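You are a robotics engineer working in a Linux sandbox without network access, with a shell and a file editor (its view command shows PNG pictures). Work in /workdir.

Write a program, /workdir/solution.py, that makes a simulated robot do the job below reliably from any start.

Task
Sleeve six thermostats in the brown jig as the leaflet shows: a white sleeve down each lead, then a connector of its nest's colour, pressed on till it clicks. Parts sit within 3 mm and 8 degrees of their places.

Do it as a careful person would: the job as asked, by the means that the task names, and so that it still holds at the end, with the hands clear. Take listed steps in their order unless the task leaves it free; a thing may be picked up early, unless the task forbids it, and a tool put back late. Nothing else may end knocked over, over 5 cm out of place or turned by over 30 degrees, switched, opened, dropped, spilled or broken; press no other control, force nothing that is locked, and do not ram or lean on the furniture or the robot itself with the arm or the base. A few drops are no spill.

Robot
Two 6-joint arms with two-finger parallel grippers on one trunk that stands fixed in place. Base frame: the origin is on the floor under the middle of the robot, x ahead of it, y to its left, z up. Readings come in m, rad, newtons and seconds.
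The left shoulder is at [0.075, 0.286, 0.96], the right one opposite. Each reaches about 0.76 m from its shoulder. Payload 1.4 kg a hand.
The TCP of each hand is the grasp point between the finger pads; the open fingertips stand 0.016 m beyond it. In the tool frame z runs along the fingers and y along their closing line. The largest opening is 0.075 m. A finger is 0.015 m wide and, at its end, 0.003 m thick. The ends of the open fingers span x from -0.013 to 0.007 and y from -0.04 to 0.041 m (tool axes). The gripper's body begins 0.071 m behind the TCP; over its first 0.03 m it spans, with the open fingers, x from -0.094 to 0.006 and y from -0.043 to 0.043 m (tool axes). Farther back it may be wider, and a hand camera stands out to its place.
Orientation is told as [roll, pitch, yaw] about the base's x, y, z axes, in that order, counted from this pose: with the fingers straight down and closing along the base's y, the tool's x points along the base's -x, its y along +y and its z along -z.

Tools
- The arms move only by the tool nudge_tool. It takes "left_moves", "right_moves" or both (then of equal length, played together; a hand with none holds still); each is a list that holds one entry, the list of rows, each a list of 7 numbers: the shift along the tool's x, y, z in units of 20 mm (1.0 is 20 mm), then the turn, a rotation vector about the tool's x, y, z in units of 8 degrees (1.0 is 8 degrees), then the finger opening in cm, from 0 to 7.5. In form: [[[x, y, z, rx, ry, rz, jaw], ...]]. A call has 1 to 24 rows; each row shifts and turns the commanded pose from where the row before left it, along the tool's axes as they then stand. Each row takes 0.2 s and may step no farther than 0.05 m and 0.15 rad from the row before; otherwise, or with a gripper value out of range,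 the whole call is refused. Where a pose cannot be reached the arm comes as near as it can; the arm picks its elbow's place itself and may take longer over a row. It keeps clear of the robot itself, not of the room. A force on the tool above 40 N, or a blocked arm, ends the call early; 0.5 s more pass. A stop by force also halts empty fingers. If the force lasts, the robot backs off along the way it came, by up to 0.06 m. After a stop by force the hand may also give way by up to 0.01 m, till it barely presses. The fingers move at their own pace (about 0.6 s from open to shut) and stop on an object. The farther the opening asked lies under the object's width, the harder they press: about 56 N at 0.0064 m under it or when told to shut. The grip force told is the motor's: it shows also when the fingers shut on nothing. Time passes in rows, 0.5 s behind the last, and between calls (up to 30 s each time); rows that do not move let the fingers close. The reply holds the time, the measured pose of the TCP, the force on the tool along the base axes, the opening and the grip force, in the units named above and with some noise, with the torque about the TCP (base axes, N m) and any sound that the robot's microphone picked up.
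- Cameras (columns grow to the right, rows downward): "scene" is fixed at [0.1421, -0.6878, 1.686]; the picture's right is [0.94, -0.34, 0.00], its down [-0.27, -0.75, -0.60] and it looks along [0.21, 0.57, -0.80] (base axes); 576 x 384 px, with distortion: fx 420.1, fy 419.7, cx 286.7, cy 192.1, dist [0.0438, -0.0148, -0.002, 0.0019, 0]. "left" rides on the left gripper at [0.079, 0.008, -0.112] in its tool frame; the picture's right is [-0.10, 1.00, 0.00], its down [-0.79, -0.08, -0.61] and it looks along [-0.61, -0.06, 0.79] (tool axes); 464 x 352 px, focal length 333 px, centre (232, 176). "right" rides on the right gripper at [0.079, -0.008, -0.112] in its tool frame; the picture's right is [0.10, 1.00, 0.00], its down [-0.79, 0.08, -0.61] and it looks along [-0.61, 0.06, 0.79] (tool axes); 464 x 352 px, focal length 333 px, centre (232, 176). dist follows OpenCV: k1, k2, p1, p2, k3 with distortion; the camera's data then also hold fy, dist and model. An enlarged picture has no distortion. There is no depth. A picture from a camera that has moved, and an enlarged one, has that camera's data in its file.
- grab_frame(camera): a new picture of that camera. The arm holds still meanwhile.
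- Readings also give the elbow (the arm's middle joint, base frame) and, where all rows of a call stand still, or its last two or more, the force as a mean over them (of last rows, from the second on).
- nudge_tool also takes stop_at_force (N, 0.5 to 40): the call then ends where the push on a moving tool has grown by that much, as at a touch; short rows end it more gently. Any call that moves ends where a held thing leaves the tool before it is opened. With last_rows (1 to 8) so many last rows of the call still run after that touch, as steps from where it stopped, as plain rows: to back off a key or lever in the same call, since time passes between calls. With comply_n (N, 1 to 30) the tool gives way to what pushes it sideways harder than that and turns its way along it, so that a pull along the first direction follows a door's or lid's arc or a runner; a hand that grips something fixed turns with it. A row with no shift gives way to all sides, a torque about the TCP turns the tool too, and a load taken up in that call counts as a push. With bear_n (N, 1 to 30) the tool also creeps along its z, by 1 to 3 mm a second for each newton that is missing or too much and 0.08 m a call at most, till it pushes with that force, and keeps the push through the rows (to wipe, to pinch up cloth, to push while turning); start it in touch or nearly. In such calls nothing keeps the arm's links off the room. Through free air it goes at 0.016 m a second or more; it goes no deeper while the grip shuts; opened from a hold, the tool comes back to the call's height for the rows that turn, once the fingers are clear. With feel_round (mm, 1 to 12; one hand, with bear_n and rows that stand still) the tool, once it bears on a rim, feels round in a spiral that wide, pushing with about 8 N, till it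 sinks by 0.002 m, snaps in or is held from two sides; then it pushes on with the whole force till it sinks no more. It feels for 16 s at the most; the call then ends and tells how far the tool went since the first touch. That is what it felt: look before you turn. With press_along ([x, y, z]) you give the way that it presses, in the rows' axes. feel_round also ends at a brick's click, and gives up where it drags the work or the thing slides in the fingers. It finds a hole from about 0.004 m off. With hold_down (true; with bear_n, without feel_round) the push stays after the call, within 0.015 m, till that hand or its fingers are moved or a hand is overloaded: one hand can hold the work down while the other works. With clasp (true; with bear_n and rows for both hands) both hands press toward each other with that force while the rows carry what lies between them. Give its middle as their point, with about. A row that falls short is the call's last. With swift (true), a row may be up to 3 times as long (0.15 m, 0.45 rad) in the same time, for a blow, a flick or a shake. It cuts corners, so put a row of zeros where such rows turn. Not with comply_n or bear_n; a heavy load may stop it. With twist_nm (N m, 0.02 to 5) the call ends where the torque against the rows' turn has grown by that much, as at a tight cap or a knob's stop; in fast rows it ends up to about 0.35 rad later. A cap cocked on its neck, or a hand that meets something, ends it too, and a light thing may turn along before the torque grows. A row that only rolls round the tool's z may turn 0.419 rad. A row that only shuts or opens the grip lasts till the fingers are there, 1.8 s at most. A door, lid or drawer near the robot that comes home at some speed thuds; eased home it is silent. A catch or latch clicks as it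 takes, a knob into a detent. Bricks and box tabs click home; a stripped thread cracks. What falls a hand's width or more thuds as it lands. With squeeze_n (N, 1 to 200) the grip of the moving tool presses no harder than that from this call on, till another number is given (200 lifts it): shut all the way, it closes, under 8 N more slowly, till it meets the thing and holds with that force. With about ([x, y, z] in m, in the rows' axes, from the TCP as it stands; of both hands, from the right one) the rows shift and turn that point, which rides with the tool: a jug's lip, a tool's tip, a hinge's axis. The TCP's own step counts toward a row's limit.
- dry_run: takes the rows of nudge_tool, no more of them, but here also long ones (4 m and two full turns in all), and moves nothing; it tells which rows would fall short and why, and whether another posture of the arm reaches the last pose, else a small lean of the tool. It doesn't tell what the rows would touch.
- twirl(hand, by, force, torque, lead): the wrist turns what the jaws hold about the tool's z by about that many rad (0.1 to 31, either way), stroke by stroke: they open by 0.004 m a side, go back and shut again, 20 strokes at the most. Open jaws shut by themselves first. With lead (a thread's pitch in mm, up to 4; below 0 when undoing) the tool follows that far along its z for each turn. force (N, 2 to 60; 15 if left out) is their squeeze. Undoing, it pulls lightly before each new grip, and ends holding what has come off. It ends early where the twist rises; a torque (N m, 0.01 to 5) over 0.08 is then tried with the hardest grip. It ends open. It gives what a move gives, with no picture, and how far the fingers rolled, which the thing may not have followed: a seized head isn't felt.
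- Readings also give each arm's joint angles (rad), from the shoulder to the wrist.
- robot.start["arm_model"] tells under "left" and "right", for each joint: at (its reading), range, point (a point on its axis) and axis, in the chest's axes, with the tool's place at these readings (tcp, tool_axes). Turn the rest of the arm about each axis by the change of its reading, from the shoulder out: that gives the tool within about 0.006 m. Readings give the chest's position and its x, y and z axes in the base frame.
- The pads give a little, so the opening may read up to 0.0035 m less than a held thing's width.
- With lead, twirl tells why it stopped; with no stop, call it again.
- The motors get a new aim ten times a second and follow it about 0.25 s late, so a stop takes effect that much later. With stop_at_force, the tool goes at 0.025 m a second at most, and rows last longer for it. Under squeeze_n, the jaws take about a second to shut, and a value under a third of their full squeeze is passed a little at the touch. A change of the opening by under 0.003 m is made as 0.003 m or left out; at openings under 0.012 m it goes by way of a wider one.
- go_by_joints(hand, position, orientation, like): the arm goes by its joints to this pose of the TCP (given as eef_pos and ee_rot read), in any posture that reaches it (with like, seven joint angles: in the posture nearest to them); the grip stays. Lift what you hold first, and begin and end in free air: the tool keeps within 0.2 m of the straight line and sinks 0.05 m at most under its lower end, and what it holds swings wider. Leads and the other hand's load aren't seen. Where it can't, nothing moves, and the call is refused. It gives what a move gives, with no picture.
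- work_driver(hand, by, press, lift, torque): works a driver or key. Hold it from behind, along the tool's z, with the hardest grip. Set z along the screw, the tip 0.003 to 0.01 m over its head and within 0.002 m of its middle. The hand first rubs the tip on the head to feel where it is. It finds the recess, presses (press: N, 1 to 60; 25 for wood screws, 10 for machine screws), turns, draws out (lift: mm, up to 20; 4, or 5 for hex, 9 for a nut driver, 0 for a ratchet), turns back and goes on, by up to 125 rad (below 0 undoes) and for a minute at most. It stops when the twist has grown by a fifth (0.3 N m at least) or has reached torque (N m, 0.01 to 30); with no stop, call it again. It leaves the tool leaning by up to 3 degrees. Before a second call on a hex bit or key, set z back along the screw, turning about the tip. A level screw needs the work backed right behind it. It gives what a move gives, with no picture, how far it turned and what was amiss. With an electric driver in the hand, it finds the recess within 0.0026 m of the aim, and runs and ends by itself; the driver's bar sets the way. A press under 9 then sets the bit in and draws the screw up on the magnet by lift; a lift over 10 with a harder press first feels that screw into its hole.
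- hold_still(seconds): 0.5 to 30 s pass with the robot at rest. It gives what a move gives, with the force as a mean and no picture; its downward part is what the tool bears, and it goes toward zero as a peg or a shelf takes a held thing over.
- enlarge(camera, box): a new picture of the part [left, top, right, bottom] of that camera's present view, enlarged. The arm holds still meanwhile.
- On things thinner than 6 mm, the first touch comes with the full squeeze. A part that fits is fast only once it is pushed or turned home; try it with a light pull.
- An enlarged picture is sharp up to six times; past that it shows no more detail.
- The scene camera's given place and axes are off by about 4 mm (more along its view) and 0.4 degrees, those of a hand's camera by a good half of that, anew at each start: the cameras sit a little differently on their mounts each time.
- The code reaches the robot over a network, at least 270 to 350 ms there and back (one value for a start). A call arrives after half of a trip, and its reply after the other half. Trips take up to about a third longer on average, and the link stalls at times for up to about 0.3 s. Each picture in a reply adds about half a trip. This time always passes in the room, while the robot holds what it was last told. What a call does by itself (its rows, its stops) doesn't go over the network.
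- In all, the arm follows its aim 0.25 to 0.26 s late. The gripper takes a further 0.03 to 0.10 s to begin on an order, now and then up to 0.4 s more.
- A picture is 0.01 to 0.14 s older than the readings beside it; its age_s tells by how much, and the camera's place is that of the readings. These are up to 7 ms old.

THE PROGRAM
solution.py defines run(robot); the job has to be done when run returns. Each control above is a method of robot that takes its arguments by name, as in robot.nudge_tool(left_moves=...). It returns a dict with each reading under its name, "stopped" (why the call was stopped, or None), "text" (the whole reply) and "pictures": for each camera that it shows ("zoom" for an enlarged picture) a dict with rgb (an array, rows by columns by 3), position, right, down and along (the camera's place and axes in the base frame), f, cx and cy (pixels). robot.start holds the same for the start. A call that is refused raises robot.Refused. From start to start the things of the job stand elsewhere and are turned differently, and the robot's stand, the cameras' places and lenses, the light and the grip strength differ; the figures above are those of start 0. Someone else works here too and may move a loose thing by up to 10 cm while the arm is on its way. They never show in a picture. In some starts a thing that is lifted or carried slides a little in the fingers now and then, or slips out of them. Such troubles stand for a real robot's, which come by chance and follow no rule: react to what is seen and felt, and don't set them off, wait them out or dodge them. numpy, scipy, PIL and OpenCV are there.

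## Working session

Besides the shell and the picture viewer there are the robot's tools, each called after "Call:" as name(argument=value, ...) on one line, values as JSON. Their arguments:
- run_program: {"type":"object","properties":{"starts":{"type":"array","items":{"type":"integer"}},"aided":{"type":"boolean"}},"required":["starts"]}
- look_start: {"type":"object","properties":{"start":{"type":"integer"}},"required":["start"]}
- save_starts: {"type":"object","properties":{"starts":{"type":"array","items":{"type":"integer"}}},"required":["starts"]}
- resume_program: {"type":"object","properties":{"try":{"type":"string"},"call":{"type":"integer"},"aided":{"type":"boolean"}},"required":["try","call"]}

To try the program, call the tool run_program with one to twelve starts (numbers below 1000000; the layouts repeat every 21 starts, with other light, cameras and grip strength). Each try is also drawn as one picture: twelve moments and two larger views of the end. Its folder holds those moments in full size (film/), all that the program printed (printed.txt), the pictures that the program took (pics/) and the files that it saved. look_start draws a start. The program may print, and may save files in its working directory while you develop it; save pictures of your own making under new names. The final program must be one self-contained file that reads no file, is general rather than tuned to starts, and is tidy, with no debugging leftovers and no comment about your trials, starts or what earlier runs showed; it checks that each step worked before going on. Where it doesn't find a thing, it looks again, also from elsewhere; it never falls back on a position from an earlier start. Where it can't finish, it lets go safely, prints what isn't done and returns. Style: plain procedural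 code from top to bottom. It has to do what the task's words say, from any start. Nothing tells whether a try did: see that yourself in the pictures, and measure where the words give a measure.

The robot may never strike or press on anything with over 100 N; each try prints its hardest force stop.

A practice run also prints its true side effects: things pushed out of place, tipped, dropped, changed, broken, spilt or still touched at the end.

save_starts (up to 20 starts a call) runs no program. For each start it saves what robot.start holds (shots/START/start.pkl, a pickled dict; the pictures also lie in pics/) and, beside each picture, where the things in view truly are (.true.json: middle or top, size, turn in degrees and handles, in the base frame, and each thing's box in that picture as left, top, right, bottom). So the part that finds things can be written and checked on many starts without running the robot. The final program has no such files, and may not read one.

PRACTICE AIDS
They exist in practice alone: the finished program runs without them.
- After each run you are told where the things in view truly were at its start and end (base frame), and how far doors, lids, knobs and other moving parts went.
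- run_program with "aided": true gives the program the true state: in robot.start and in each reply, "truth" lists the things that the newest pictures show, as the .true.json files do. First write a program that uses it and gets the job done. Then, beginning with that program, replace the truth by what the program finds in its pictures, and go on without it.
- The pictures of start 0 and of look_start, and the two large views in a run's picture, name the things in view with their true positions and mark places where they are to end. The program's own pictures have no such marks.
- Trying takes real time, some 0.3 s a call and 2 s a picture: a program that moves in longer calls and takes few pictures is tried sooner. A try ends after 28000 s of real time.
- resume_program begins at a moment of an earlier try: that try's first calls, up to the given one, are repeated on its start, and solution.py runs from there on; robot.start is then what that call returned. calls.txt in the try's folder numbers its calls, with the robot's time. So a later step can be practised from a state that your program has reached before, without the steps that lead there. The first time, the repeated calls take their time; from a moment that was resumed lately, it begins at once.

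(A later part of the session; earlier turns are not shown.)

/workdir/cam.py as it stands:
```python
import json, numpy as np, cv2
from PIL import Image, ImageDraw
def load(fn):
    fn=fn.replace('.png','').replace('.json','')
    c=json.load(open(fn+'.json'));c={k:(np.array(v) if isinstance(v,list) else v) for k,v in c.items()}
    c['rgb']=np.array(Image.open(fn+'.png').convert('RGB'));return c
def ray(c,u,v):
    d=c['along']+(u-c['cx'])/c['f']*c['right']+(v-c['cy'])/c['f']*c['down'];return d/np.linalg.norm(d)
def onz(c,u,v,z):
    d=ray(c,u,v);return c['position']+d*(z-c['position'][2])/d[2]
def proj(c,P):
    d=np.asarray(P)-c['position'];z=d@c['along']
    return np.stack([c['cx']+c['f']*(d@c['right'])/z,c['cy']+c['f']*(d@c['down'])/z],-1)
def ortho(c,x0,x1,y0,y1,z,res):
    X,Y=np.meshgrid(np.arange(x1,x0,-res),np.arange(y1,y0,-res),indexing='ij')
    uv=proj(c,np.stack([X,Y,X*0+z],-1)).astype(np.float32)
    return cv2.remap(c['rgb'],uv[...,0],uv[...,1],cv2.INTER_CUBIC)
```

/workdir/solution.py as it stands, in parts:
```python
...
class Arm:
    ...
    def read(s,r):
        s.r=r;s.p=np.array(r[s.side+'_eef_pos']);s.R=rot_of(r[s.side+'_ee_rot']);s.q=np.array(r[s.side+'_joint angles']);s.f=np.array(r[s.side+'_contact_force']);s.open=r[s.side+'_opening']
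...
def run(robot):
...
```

View /workdir/pics/a.png

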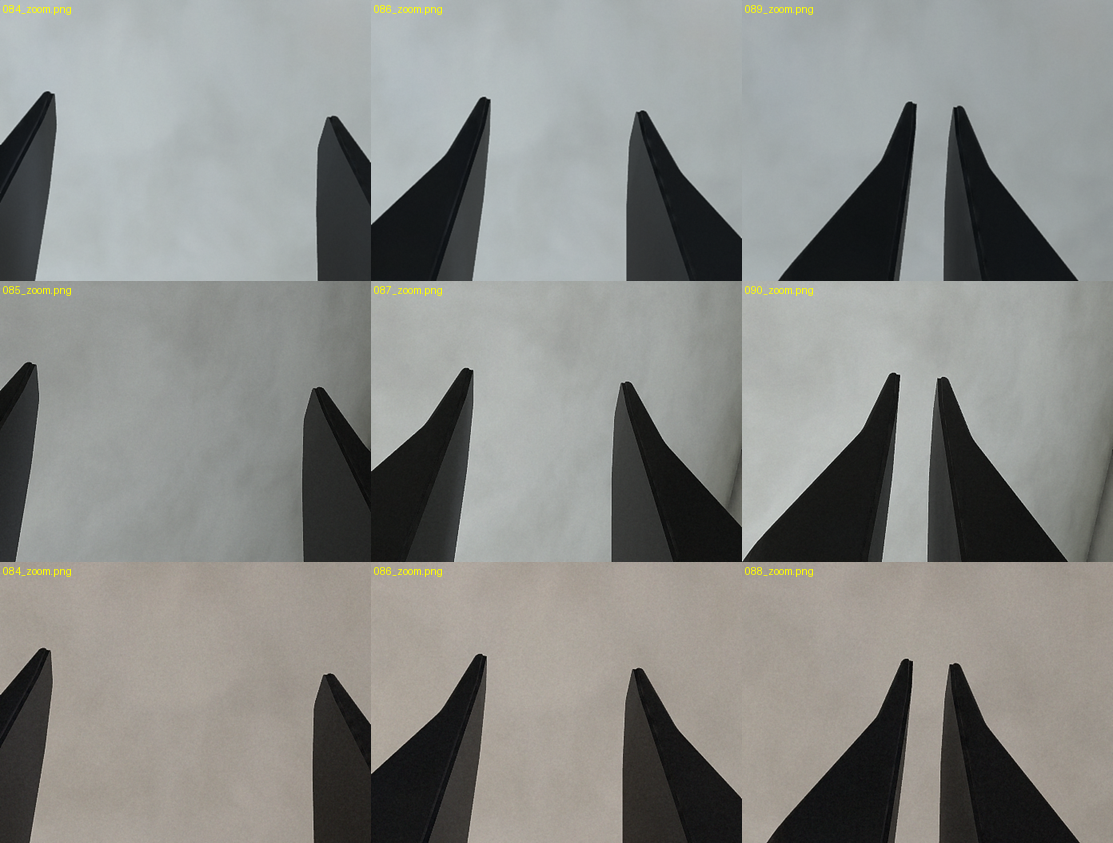

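```bash
cd /workdir; cat > t5.py <<'EOF'
from cam import *
import pickle
np.set_printoptions(linewidth=200,suppress=True,precision=3)
def truth(s):
    th={}
    for c in ['scene','left','right']:
        for t in json.load(open(f'shots/{s}/pics/000_{c}.true.json'))['things']: th[(t['name'],tuple(t['centre']))]=t
    return list(th.values())
JY={0:0,1:-.05,2:0,3:.1,4:0,5:-.1,9:.05,10:.05,12:.05,13:-.1,14:-.05,16:-.1,18:.05,19:0}
def bench(s):
    if s in JY:return np.array([0.485,JY[s],0]),np.eye(3)
    P=np.mean([t['centre'] for t in truth(s) if 'sleeve' in t['name']],0);a=-np.pi/4;B=np.array([[np.cos(a),-np.sin(a),0],[np.sin(a),np.cos(a),0],[0,0,1]])
    o=P-B@[0.074,-0.255,0];o[2]=0;return o,B
def scene(s):
    c=dict(pickle.load(open(f'shots/{s}/start.pkl','rb'))['pictures']['scene']);K=np.array([[c['f'],0,c['cx']-.5],[0,c['fy'],c['cy']-.5],[0,0,1]]);K2=K.copy();K2[1,1]=c['f']
    c['rgb']=cv2.undistort(c['rgb'],K,c['dist'],None,K2);return c
if __name__=='__main__':
    W=Image.new('RGB',(5*400,4*250))
    for s in range(20):
        c=scene(s);o,B=bench(s)
        X,Y=np.meshgrid(np.arange(0.6,-0.4,-0.004),np.arange(0.9,-0.7,-0.004),indexing='ij')
        uv=proj(c,np.stack([X,Y,X*0+0.745],-1)@B.T+o).astype(np.float32)-.5
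        im=Image.fromarray(cv2.remap(c['rgb'],uv[...,0],uv[...,1],cv2.INTER_LINEAR));d=ImageDraw.Draw(im)
        for x in (0,0.2):d.line([(0,(0.6-x)/.004),(400,(0.6-x)/.004)],fill=(0,255,255))
        for y in (-0.2,0,0.2,0.4):d.line([((0.9-y)/.004,0),((0.9-y)/.004,250)],fill=(0,255,255))
        d.text((2,2),str(s),fill=(255,0,0));W.paste(im,(s%5*400,s//5*250))
        if s not in JY:print(s,o)
    W.save('pics/a.png')
    for k in('thermo','conn'):
        P=np.array([(np.array(t['centre'])-bench(s)[0])@bench(s)[1] for s in range(20) for t in truth(s) if k in t['name']]);print(k,P.min(0),P.max(0))
EOF
python3 t5.py
```

```text
6 [ 0.343 -0.414  0.   ]
7 [ 0.378 -0.308  0.   ]
8 [ 0.484 -0.202  0.   ]
11 [ 0.343 -0.343  0.   ]
15 [ 0.343 -0.343  0.   ]
17 [ 0.413 -0.272  0.   ]
thermo [-0.234 -0.102  0.787] [0.292 0.398 0.787]
conn [-0.13  -0.395  0.744] [0.193 0.1   0.759]
```

View /workdir/pics/a.png

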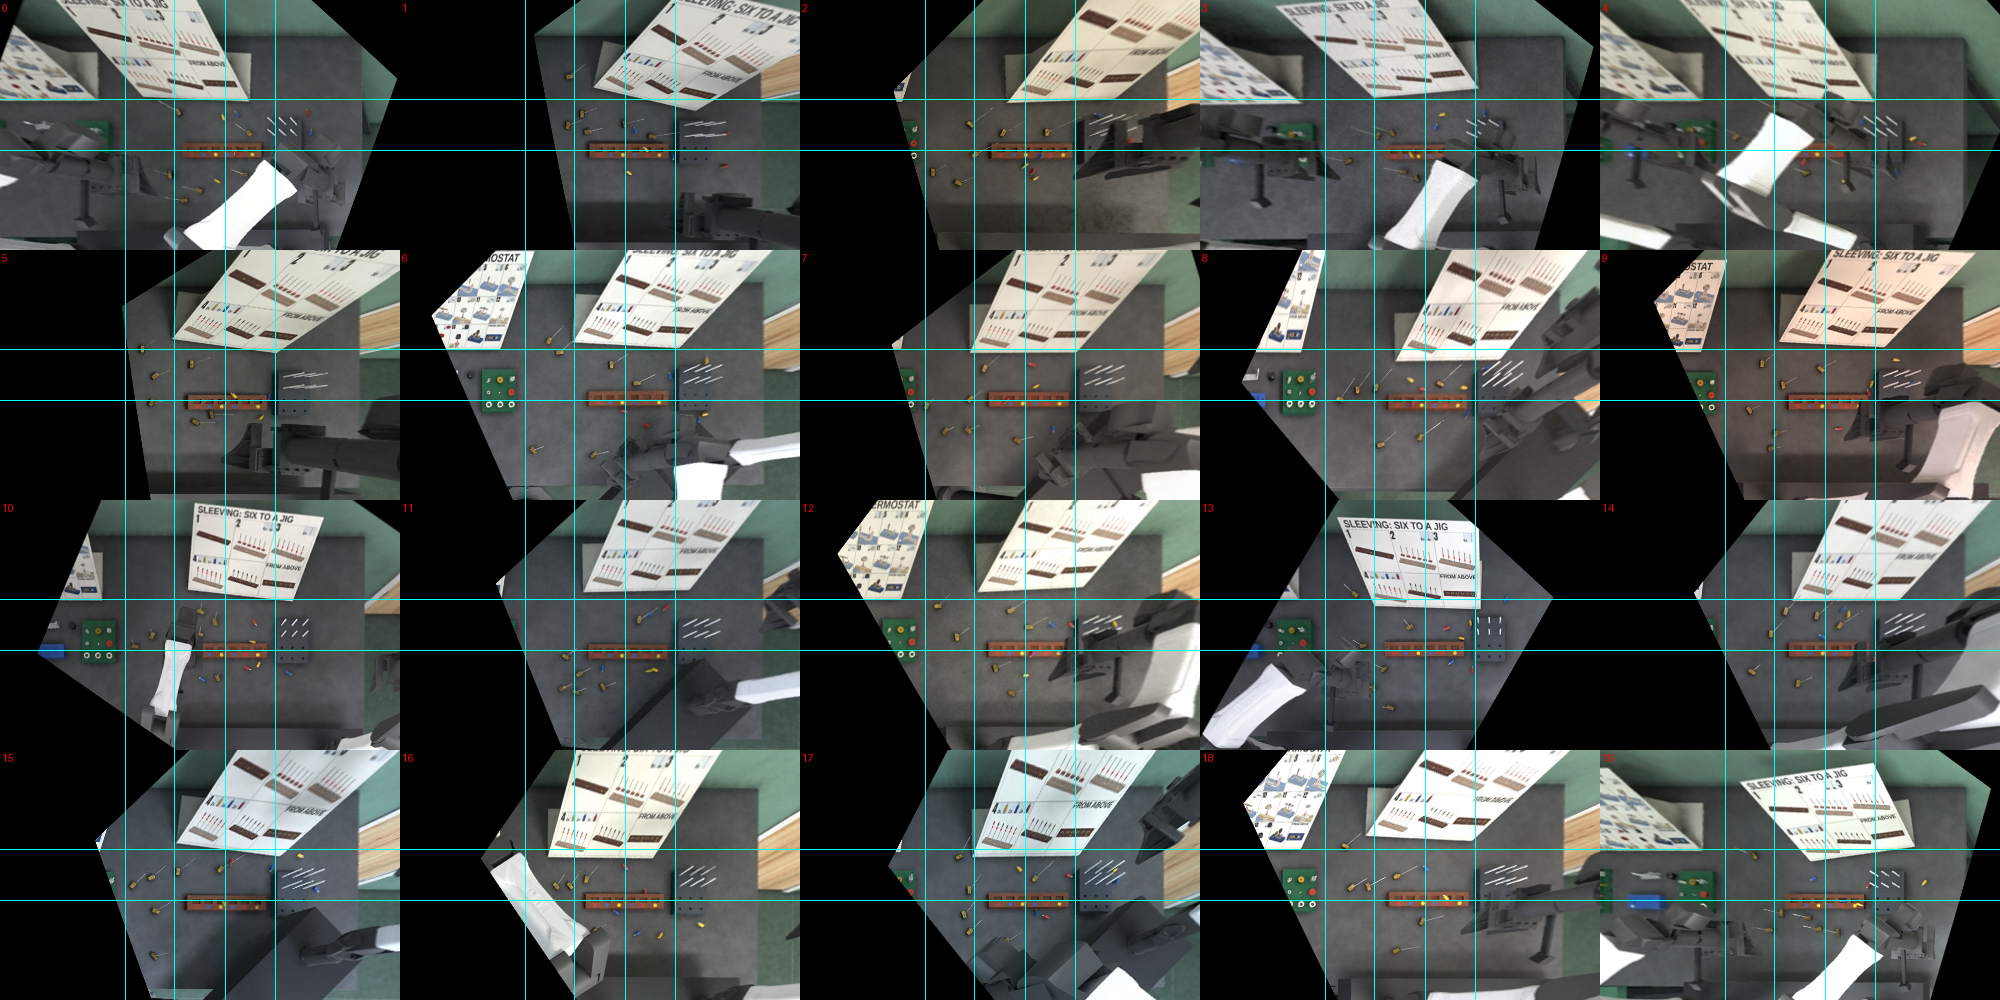

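```bash
cd /workdir; cat > t6.py <<'EOF'
from t5 import *
def tri(obs):
    A=np.zeros((3,3));b=np.zeros(3)
    for c,u,v in obs:
        d=ray(c,u,v);M=np.eye(3)-np.outer(d,d);A+=M;b+=M@c['position']
    P=np.linalg.solve(A,b);return P,[np.round(proj(c,P)-[u,v],1) for c,u,v in obs]
print(tri([(scene(11),315,149),(scene(15),317,139),(scene(17),380,149),(scene(0),253,345),(scene(4),256,333)]))
c=load('runs/003_start5/pics/001_zoom')
bl=onz(c,209,377,0.74);br=onz(c,341,177,0.74);e=(br-bl)/np.linalg.norm(br-bl);print(bl,br,np.linalg.norm(br-bl))
for b,uv in((bl,(24,170)),(br,(227,5))):
    d=ray(c,*uv);P=c['position']+d*((b-c['position'])@e)/(d@e);print(P,np.linalg.norm(P-b),np.degrees(np.arccos((P-b)[2]/np.linalg.norm(P-b))))
W=Image.new('RGB',(576*3,384))
for k,s in enumerate((4,11,6)):
    c=scene(s);im=Image.fromarray((255*(c['rgb']/255.)**0.6).astype(np.uint8));d=ImageDraw.Draw(im)
    for z in(0.893,0.863):
        d.line([tuple(proj(c,[x,y,z])) for x,y in((.16,-.41),(.16,.41),(-.12,.41),(-.12,-.41),(.16,-.41))],fill=(255,0,0))
    W.paste(im,(576*k,0))
W.save('pics/a.png')
EOF
python3 t6.py
```

```text
(array([ 0.161, -0.426,  0.852]), [array([-3.1, -6.6]), array([-1.6,  3.1]), array([0.8, 4.8]), array([-3.2,  2.6]), array([-0.8, -3.6])])
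[0.734 0.11  0.74 ] [ 0.676 -0.307  0.74 ] 0.4213424099258531
[0.882 0.09  1.005] 0.30375785525072685 29.367814686750062
[ 0.825 -0.328  1.004] 0.30376145591745807 29.60436943252425
```

View /workdir/pics/a.png

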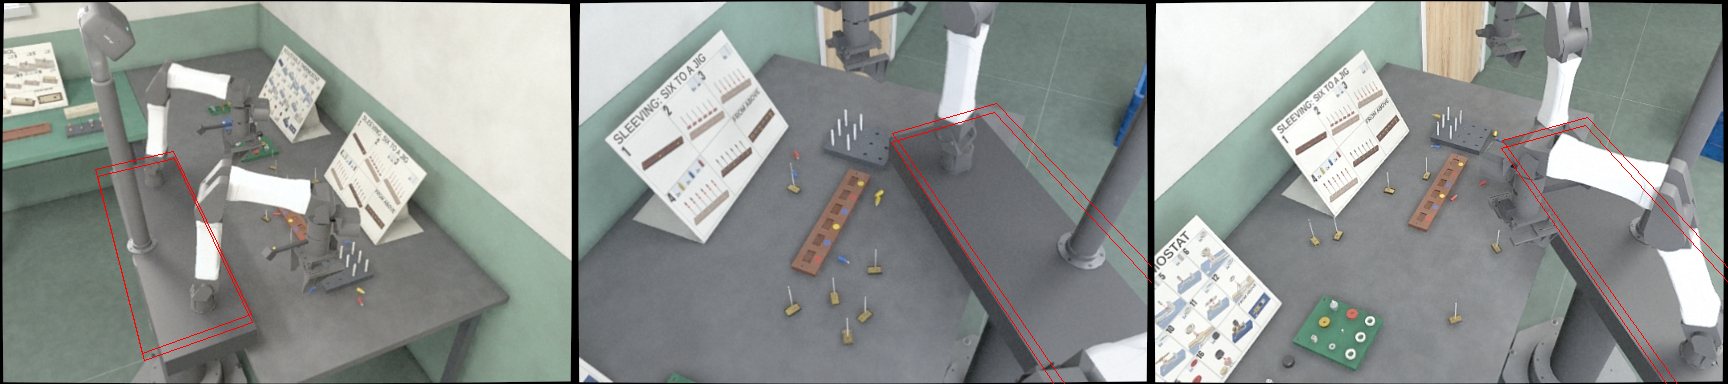

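```bash
mkdir -p /workdir/src; cd /workdir; cat > src/00_head.py <<'EOF'
"""Sleeve six thermostats in the brown jig.

The thermostats go into the nests, then a sleeve down each lead, then a connector of the
nest's colour onto each lead. Lengths are in metres. Places are told in a frame that is
tied to the jig as the scene camera sees it; the arms' readings are corrected to that frame.
"""
import pickle, time, traceback #dbg
import cv2
import numpy as np
from scipy import ndimage
from scipy.spatial.transform import Rotation

MM = 0.001
DEG = np.pi / 180
UP = np.array([0.0, 0.0, 1.0])
TOOL_DOWN = np.diag([-1.0, 1.0, -1.0])
SIDES = ("right", "left")
COLOURS = ("red", "yellow", "blue")

TABLE = 0.74
JIG_TOP = TABLE + 14 * MM
NEST_FLOOR = TABLE + 8 * MM
HOLDER_TOP = TABLE + 20 * MM
NEST_Y = (2.5 - np.arange(6)) * 48 * MM
HOLDER_SLEEVES = np.array([(x, y, 0) for x in (22, 66) for y in (42, 0, -42)]) * MM
HOLDER_HOLES = np.array([(x, y, 0) for x in (-24, -66) for y in (42, 0, -42)]) * MM

# What is known of the room and of the two arms; filled in by run.
world = {}
arms = {}


class Trouble(Exception):
    """A step did not work out and may be tried anew."""
def log(*a): #dbg
    print("%6.1f" % world.get("clock", 0), *[np.round(x, 2) if isinstance(x, (float, np.ndarray)) else x for x in a], flush=True) #dbg
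EOF
cat > src/10_geom.py <<'EOF'


# ---------------------------------------------------------------- geometry

def norm(v):
    return np.linalg.norm(v, axis=-1)


def unit(v):
    return v / np.maximum(norm(v), 1e-12)[..., None]


def dot(a, b):
    return np.sum(a * b, axis=-1)


def flat(v):
    return v * np.array([1.0, 1.0, 0.0])


def turn(vector):
    return Rotation.from_rotvec(vector).as_matrix()


def turn_of(matrix):
    return Rotation.from_matrix(matrix).as_rotvec()


def yawed(angle):
    return turn(np.multiply.outer(angle, UP))


def heading(v):
    return np.arctan2(v[..., 1], v[..., 0])


def wrap(angle):
    return (angle + np.pi) % (2 * np.pi) - np.pi


def tool_axes(yaw, pitch):
    """Tool axes with the fingers leaning by pitch from straight down toward the heading yaw."""
    return yawed(yaw) @ turn(np.multiply.outer(pitch, [0.0, -1.0, 0.0])) @ TOOL_DOWN


def placed(frame, points):
    """Points of a frame (origin, axes) in the coordinates that the frame is told in."""
    return frame[0] + np.asarray(points) @ frame[1].T


def local(frame, points):
    return (np.asarray(points) - frame[0]) @ frame[1]


def jacobian(function, x, step=1e-5):
    value = function(x)
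    return value, np.stack([(function(x + e) - value) / step for e in np.eye(len(x)) * step], -1)
EOF
cat > src/20_kin.py <<'EOF'


# ---------------------------------------------------------------- kinematics

def new_arm(side, start):
    model = start["arm_model"][side]
    moving = [0, 1, 3, 4, 5, 6]
    chest = np.array(start["chest position"])
    points = np.array(model["point"])[moving] + chest
    axes = unit(np.array(model["axis"])[moving])
    tcp = np.array(model["tcp"]) + chest
    frame = Rotation.from_matrix(np.array(model["tool_axes"]).T).as_matrix()
    wrist = points[4] + axes[4] * dot(points[5] - points[4], axes[4])
    arm = dict(side=side, base=flat(points[0]) + UP * points[1][2], wrist=frame.T @ (wrist - tcp),
               links=(norm(flat(points[1] - points[0])), norm(points[2] - points[1]),
                      norm(points[3] - points[2]), norm(wrist - points[3])),
               jaw=0.075, load=None, errors=np.zeros(len(ERROR_SPREAD)), sightings=[],
               shift=np.zeros(3), lean=np.zeros(3), white=np.ones(3))
    across = np.cross(UP, unit(flat(wrist - arm["base"])))
    senses = np.sign(dot(axes, np.array([UP, across, across, across, np.cross(wrist - points[3], across), frame[:, 2]])))
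    limits = (np.array(model["range"])[moving] - np.array(model["at"])[moving][:, None]) * senses[:, None]
    arm["limits"] = np.sort(limits + posture(arm, tcp, frame)[0][:, None], axis=1)
    camera = start["pictures"][side]
    lens = frame.T @ np.stack([camera["right"], camera["down"], camera["along"]], 1)
    arm["mount"] = (local((tcp, frame), camera["position"]), Rotation.from_matrix(lens).as_matrix())
    return arm


def posture(arm, p, axes):
    """Joint angles for tool poses, how far each is beyond the arm's length, and where the joints lie."""
    reach, upper, fore, link = arm["links"]
    wrist = p + axes @ arm["wrist"]
    out = unit(flat(wrist - arm["base"]))
    across = np.cross(UP, out)
    z = axes[..., 2]
    ahead = unit(z - dot(z, across)[..., None] * across)
    knuckle = wrist - link * ahead
    shoulder = arm["base"] + reach * out
    u, v = dot(knuckle - shoulder, out), (knuckle - shoulder)[..., 2]
    bend = np.arccos(np.clip((u * u + v * v - upper ** 2 - fore ** 2) / (2 * upper * fore), -1, 1))
    lift = np.arctan2(u, v) - np.arctan2(fore * np.sin(bend), upper + fore * np.cos(bend))
    pitch = np.arctan2(dot(ahead, out), ahead[..., 2]) % (2 * np.pi) - lift - bend
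    pivot = np.cross(ahead, across)
    roll = np.arctan2(dot(np.cross(-pivot, -axes[..., 0]), z), dot(pivot, axes[..., 0]))
    angles = np.stack([heading(out), lift, bend, pitch, np.arcsin(np.clip(dot(z, across), -1, 1)), roll], -1)
    elbow = shoulder + upper * (np.sin(lift)[..., None] * out + np.cos(lift)[..., None] * UP)
    joints = dict(shoulder=shoulder, elbow=elbow, knuckle=knuckle, wrist=wrist, across=across, pivot=pivot)
    return angles, np.hypot(u, v) - upper - fore, joints


def pose_at(arm, angles):
    reach, upper, fore, link = arm["links"]
    swing, lift, bend, pitch, side, roll = angles
    out = np.array([np.cos(swing), np.sin(swing), 0.0])
    across = np.cross(UP, out)
    along = [np.sin(a) * out + np.cos(a) * UP for a in np.cumsum([lift, bend, pitch])]
    z = np.cos(side) * along[2] + np.sin(side) * across
    x = turn(z * roll) @ np.cross(along[2], across)
    axes = np.stack([x, np.cross(z, x), z], 1)
    wrist = arm["base"] + reach * out + upper * along[0] + fore * along[1] + link * along[2]
    return wrist - axes @ arm["wrist"], axes


def joint_room(arm, p, axes):
    """Angle that is left to the nearest joint stop; below zero out of reach."""
    angles, beyond, _ = posture(arm, p, axes)
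    room = np.minimum(angles - arm["limits"][:, 0], arm["limits"][:, 1] - angles).min(-1)
    return np.minimum(room, -beyond * 12)
EOF
cat > build.py <<'EOF'
import sys,glob,re
final='final' in sys.argv
extra=[a for a in sys.argv[1:] if a.endswith('.py')]
files=sorted(glob.glob('/workdir/src/*.py'))
txt=''.join(open(f).read() for f in files)
if final: txt=''.join(l for l in txt.splitlines(True) if not l.rstrip().endswith('#dbg'))
open('/workdir/core.py','w').write(txt)
for e in extra: txt+='\n\n'+open(e).read()
if 'core' not in sys.argv: open('/workdir/solution.py','w').write(txt)
compile(txt,'solution.py','exec')
EOF
cat > t7.py <<'EOF'
ERROR_SPREAD=[0]*6
exec(open('core.py').read())
np.set_printoptions(linewidth=200,suppress=True,precision=3)
st=pickle.load(open('shots/5/start.pkl','rb'))
for side in SIDES:
    a=new_arm(side,st);print(a['limits'].T,a['mount'])
    p=np.array([0.45,-0.1,0.9]);R=tool_axes(0.7,0.5);q=posture(a,p,R)[0];print(q,pose_at(a,q)[0],abs(pose_at(a,q)[1]-R).max(),joint_room(a,p,R))
a=new_arm('right',st)
for r in np.arange(0.15,0.8,0.05):
    print('r %.2f'%r,end=' ')
    for z in(0.755,0.85):
      for yaw in(0,45,90):
        P=np.arange(-60,91,5);ok=joint_room(a,np.array([0.06+r,-0.3,z]),tool_axes(yaw*DEG+0*P,P*DEG))>0.05
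        print('| %4s %3s'%((P[ok].min(),P[ok].max()) if ok.any() else ('','')),end=' ')
    print()
EOF
python3 build.py core; python3 t7.py
```

```text
[[-2.583 -1.536 -0.205 -1.296 -1.536  1.082]
 [ 3.019  2.059  2.814  1.776  1.536  5.201]] (array([ 0.08 , -0.008, -0.112]), array([[ 0.097, -0.787, -0.61 ],
       [ 0.995,  0.077,  0.059],
       [ 0.   , -0.613,  0.79 ]]))
[0.451 0.396 1.461 0.798 0.118 2.922] [ 0.45 -0.1   0.9 ] 2.220446049250313e-16 0.9776788349049721
[[-3.019 -1.536 -0.205 -1.296 -1.536  1.082]
 [ 2.583  2.059  2.814  1.776  1.536  5.201]] (array([ 0.079,  0.008, -0.112]), array([[-0.097, -0.787, -0.61 ],
       [ 0.995, -0.077, -0.06 ],
       [ 0.   , -0.613,  0.79 ]]))
[-0.871  1.245  0.     1.896  0.5    1.57 ] [ 0.419 -0.063  0.884] 3.3306690738754696e-16 -0.6077623982692646
r 0.15 |          |  -60  60 |  -60  30 |          |  -60  60 |  -60  30 
r 0.20 |          |  -60  75 |  -60  35 |          |  -55  75 |  -60  35 
r 0.25 |          |  -55  80 |  -60  40 |          |  -45  85 |  -60  40 
r 0.30 |          |  -45  75 |  -60  45 |          |  -35  85 |  -60  45 
r 0.35 |          |  -35  75 |  -60  50 |          |  -30  85 |  -60  50 
r 0.40 |          |  -25  80 |  -60  50 |          |  -20  85 |  -60  50 
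r 0.45 |          |  -15  80 |  -60  55 |          |   -5  85 |  -50  55 
r 0.50 |          |    5  85 |  -35  50 |          |   10  90 |  -25  35 
r 0.55 |          |   20  90 |          |          |   25  90 |          
r 0.60 |          |   35  90 |          |          |   40  90 |          
r 0.65 |          |   55  90 |          |          |   60  90 |          
r 0.70 |          |          |          |          |   80  90 |          
r 0.75 |          |          |          |          |          |          
```

```bash
cd /workdir; python3 - <<'EOF'
s=open('src/20_kin.py').read()
s=s.replace("np.arctan2(dot(np.cross(-pivot, -axes[..., 0]), z), dot(pivot, axes[..., 0]))","np.arctan2(dot(np.cross(axes[..., 0], pivot), z), -dot(pivot, axes[..., 0]))")
s=s.replace("x = turn(z * roll) @ np.cross(along[2], across)","x = turn(z * roll) @ np.cross(across, along[2])")
open('src/20_kin.py','w').write(s)
EOF
python3 build.py core; python3 t7.py | tail -n +6
```

```text
[[-3.019 -1.536 -0.205 -1.296 -1.536 -2.059]
 [ 2.583  2.059  2.814  1.776  1.536  2.06 ]] (array([ 0.079,  0.008, -0.112]), array([[-0.097, -0.787, -0.61 ],
       [ 0.995, -0.077, -0.06 ],
       [ 0.   , -0.613,  0.79 ]]))
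[-0.871  1.245  0.     1.896  0.5   -1.572] [ 0.419 -0.063  0.884] 3.885780586188048e-16 -0.6077623982692646
r 0.15 |  -60  15 |  -60  60 |  -60  30 |  -60  40 |  -60  60 |  -60  30 
r 0.20 |  -60  30 |  -60  75 |  -60  35 |  -45  45 |  -55  75 |  -60  35 
r 0.25 |  -45  40 |  -55  80 |  -60  40 |  -35  50 |  -45  85 |  -60  40 
r 0.30 |  -35  55 |  -45  75 |  -60  45 |  -30  60 |  -35  85 |  -60  45 
r 0.35 |  -30  60 |  -35  75 |  -60  50 |  -20  70 |  -30  85 |  -60  50 
r 0.40 |  -20  65 |  -25  80 |  -60  50 |  -10  75 |  -20  85 |  -60  50 
r 0.45 |   -5  70 |  -15  80 |  -60  55 |    0  80 |   -5  85 |  -50  55 
r 0.50 |    5  75 |    5  85 |  -35  50 |   10  85 |   10  90 |  -25  35 
r 0.55 |   15  80 |   20  90 |          |   20  90 |   25  90 |          
r 0.60 |   30  90 |   35  90 |          |   35  90 |   40  90 |          
r 0.65 |   40  90 |   55  90 |          |   45  90 |   60  90 |          
r 0.70 |   55  90 |          |          |   60  90 |   80  90 |          
r 0.75 |          |          |          |   75  90 |          |          
```

```bash
cd /workdir; cat > t8.py <<'EOF'
from t5 import *
import matplotlib
EOF
python3 t8.py 2>&1 | tail -1; cat > t8.py <<'EOF'
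from t5 import *
W=Image.new('RGB',(1500,700),(30,30,30));d=ImageDraw.Draw(W)
for s in range(20):
    st=pickle.load(open(f'shots/{s}/start.pkl','rb'));o,B=bench(s)
    for k,c in enumerate((scene(s),st['pictures']['right'],st['pictures']['left'])):
        X,Y=np.meshgrid(np.arange(0.15,-0.15,-0.002),np.arange(0.3,-0.4,-0.002),indexing='ij')
        uv=proj(c,np.stack([X,Y,X*0+0.75],-1)@B.T+o).reshape(-1,2);h,w=c['rgb'].shape[:2];ok=(uv>=0).all(1)&(uv[:,0]<w)&(uv[:,1]<h)
        uv=np.unique(uv[ok].astype(int),axis=0)
        if len(uv)<3000:continue
        px=c['rgb'][uv[:,1],uv[:,0]].astype(float);L=np.log(px+8);ab=L[:,[0,2]]-L[:,[1]];m=np.median(ab,0);ab-=m
        if k==0:print(s,m,np.median(px,0),end='; ')
        for p,(a,b) in zip(px,ab):
            if np.hypot(a,b)>0.15:d.point((min(k,1)*750+250+a*280,250-b*280),fill=tuple(int(min(255,x*1.3)) for x in p))
for k in (0,1):
    for a in np.arange(-0.5,1.6,0.5):d.line([(k*750+250+a*280,0),(k*750+250+a*280,700)],fill=(70,70,70));d.text((k*750+252+a*280,0),str(a))
for b in np.arange(-1.5,1,0.5):d.line([(0,250-b*280),(1500,250-b*280)],fill=(70,70,70));d.text((0,250-b*280),str(b))
W.save('pics/a.png')
EOF
python3 t8.py
```

```text
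ModuleNotFoundError: No module named 'matplotlib'
0 [-0.014  0.014] [74. 74. 75.]; 1 [-0.013  0.024] [71. 72. 73.]; 2 [ 0.044 -0.079] [75. 71. 65.]; 3 [0.    0.012] [76. 75. 76.]; 4 [ 0.    -0.036] [77. 75. 71.]; 5 [-0.012 -0.022] [80. 81. 78.]; 6 [-0.019  0.011] [89. 88. 89.]; 7 [ 0.049 -0.045] [85. 79. 75.]; 8 [0.037 0.   ] [89. 82. 81.]; 9 [ 0.122 -0.049] [90. 78. 73.]; 10 [0.    0.022] [77. 76. 78.]; 11 [-0.036  0.046] [72. 73. 78.]; 12 [ 0.018 -0.043] [99. 95. 90.]; 13 [-0.013  0.063] [83. 82. 89.]; 14 [-0.012  0.031] [77. 77. 79.]; 15 [-0.061  0.077] [77. 82. 89.]; 16 [-0.01 -0.02] [90. 89. 88.]; 17 [-0.079  0.059] [77. 83. 88.]; 18 [0.009 0.   ] [101.  98.  98.]; 19 [-0.036  0.   ] [84. 86. 86.]; 
```

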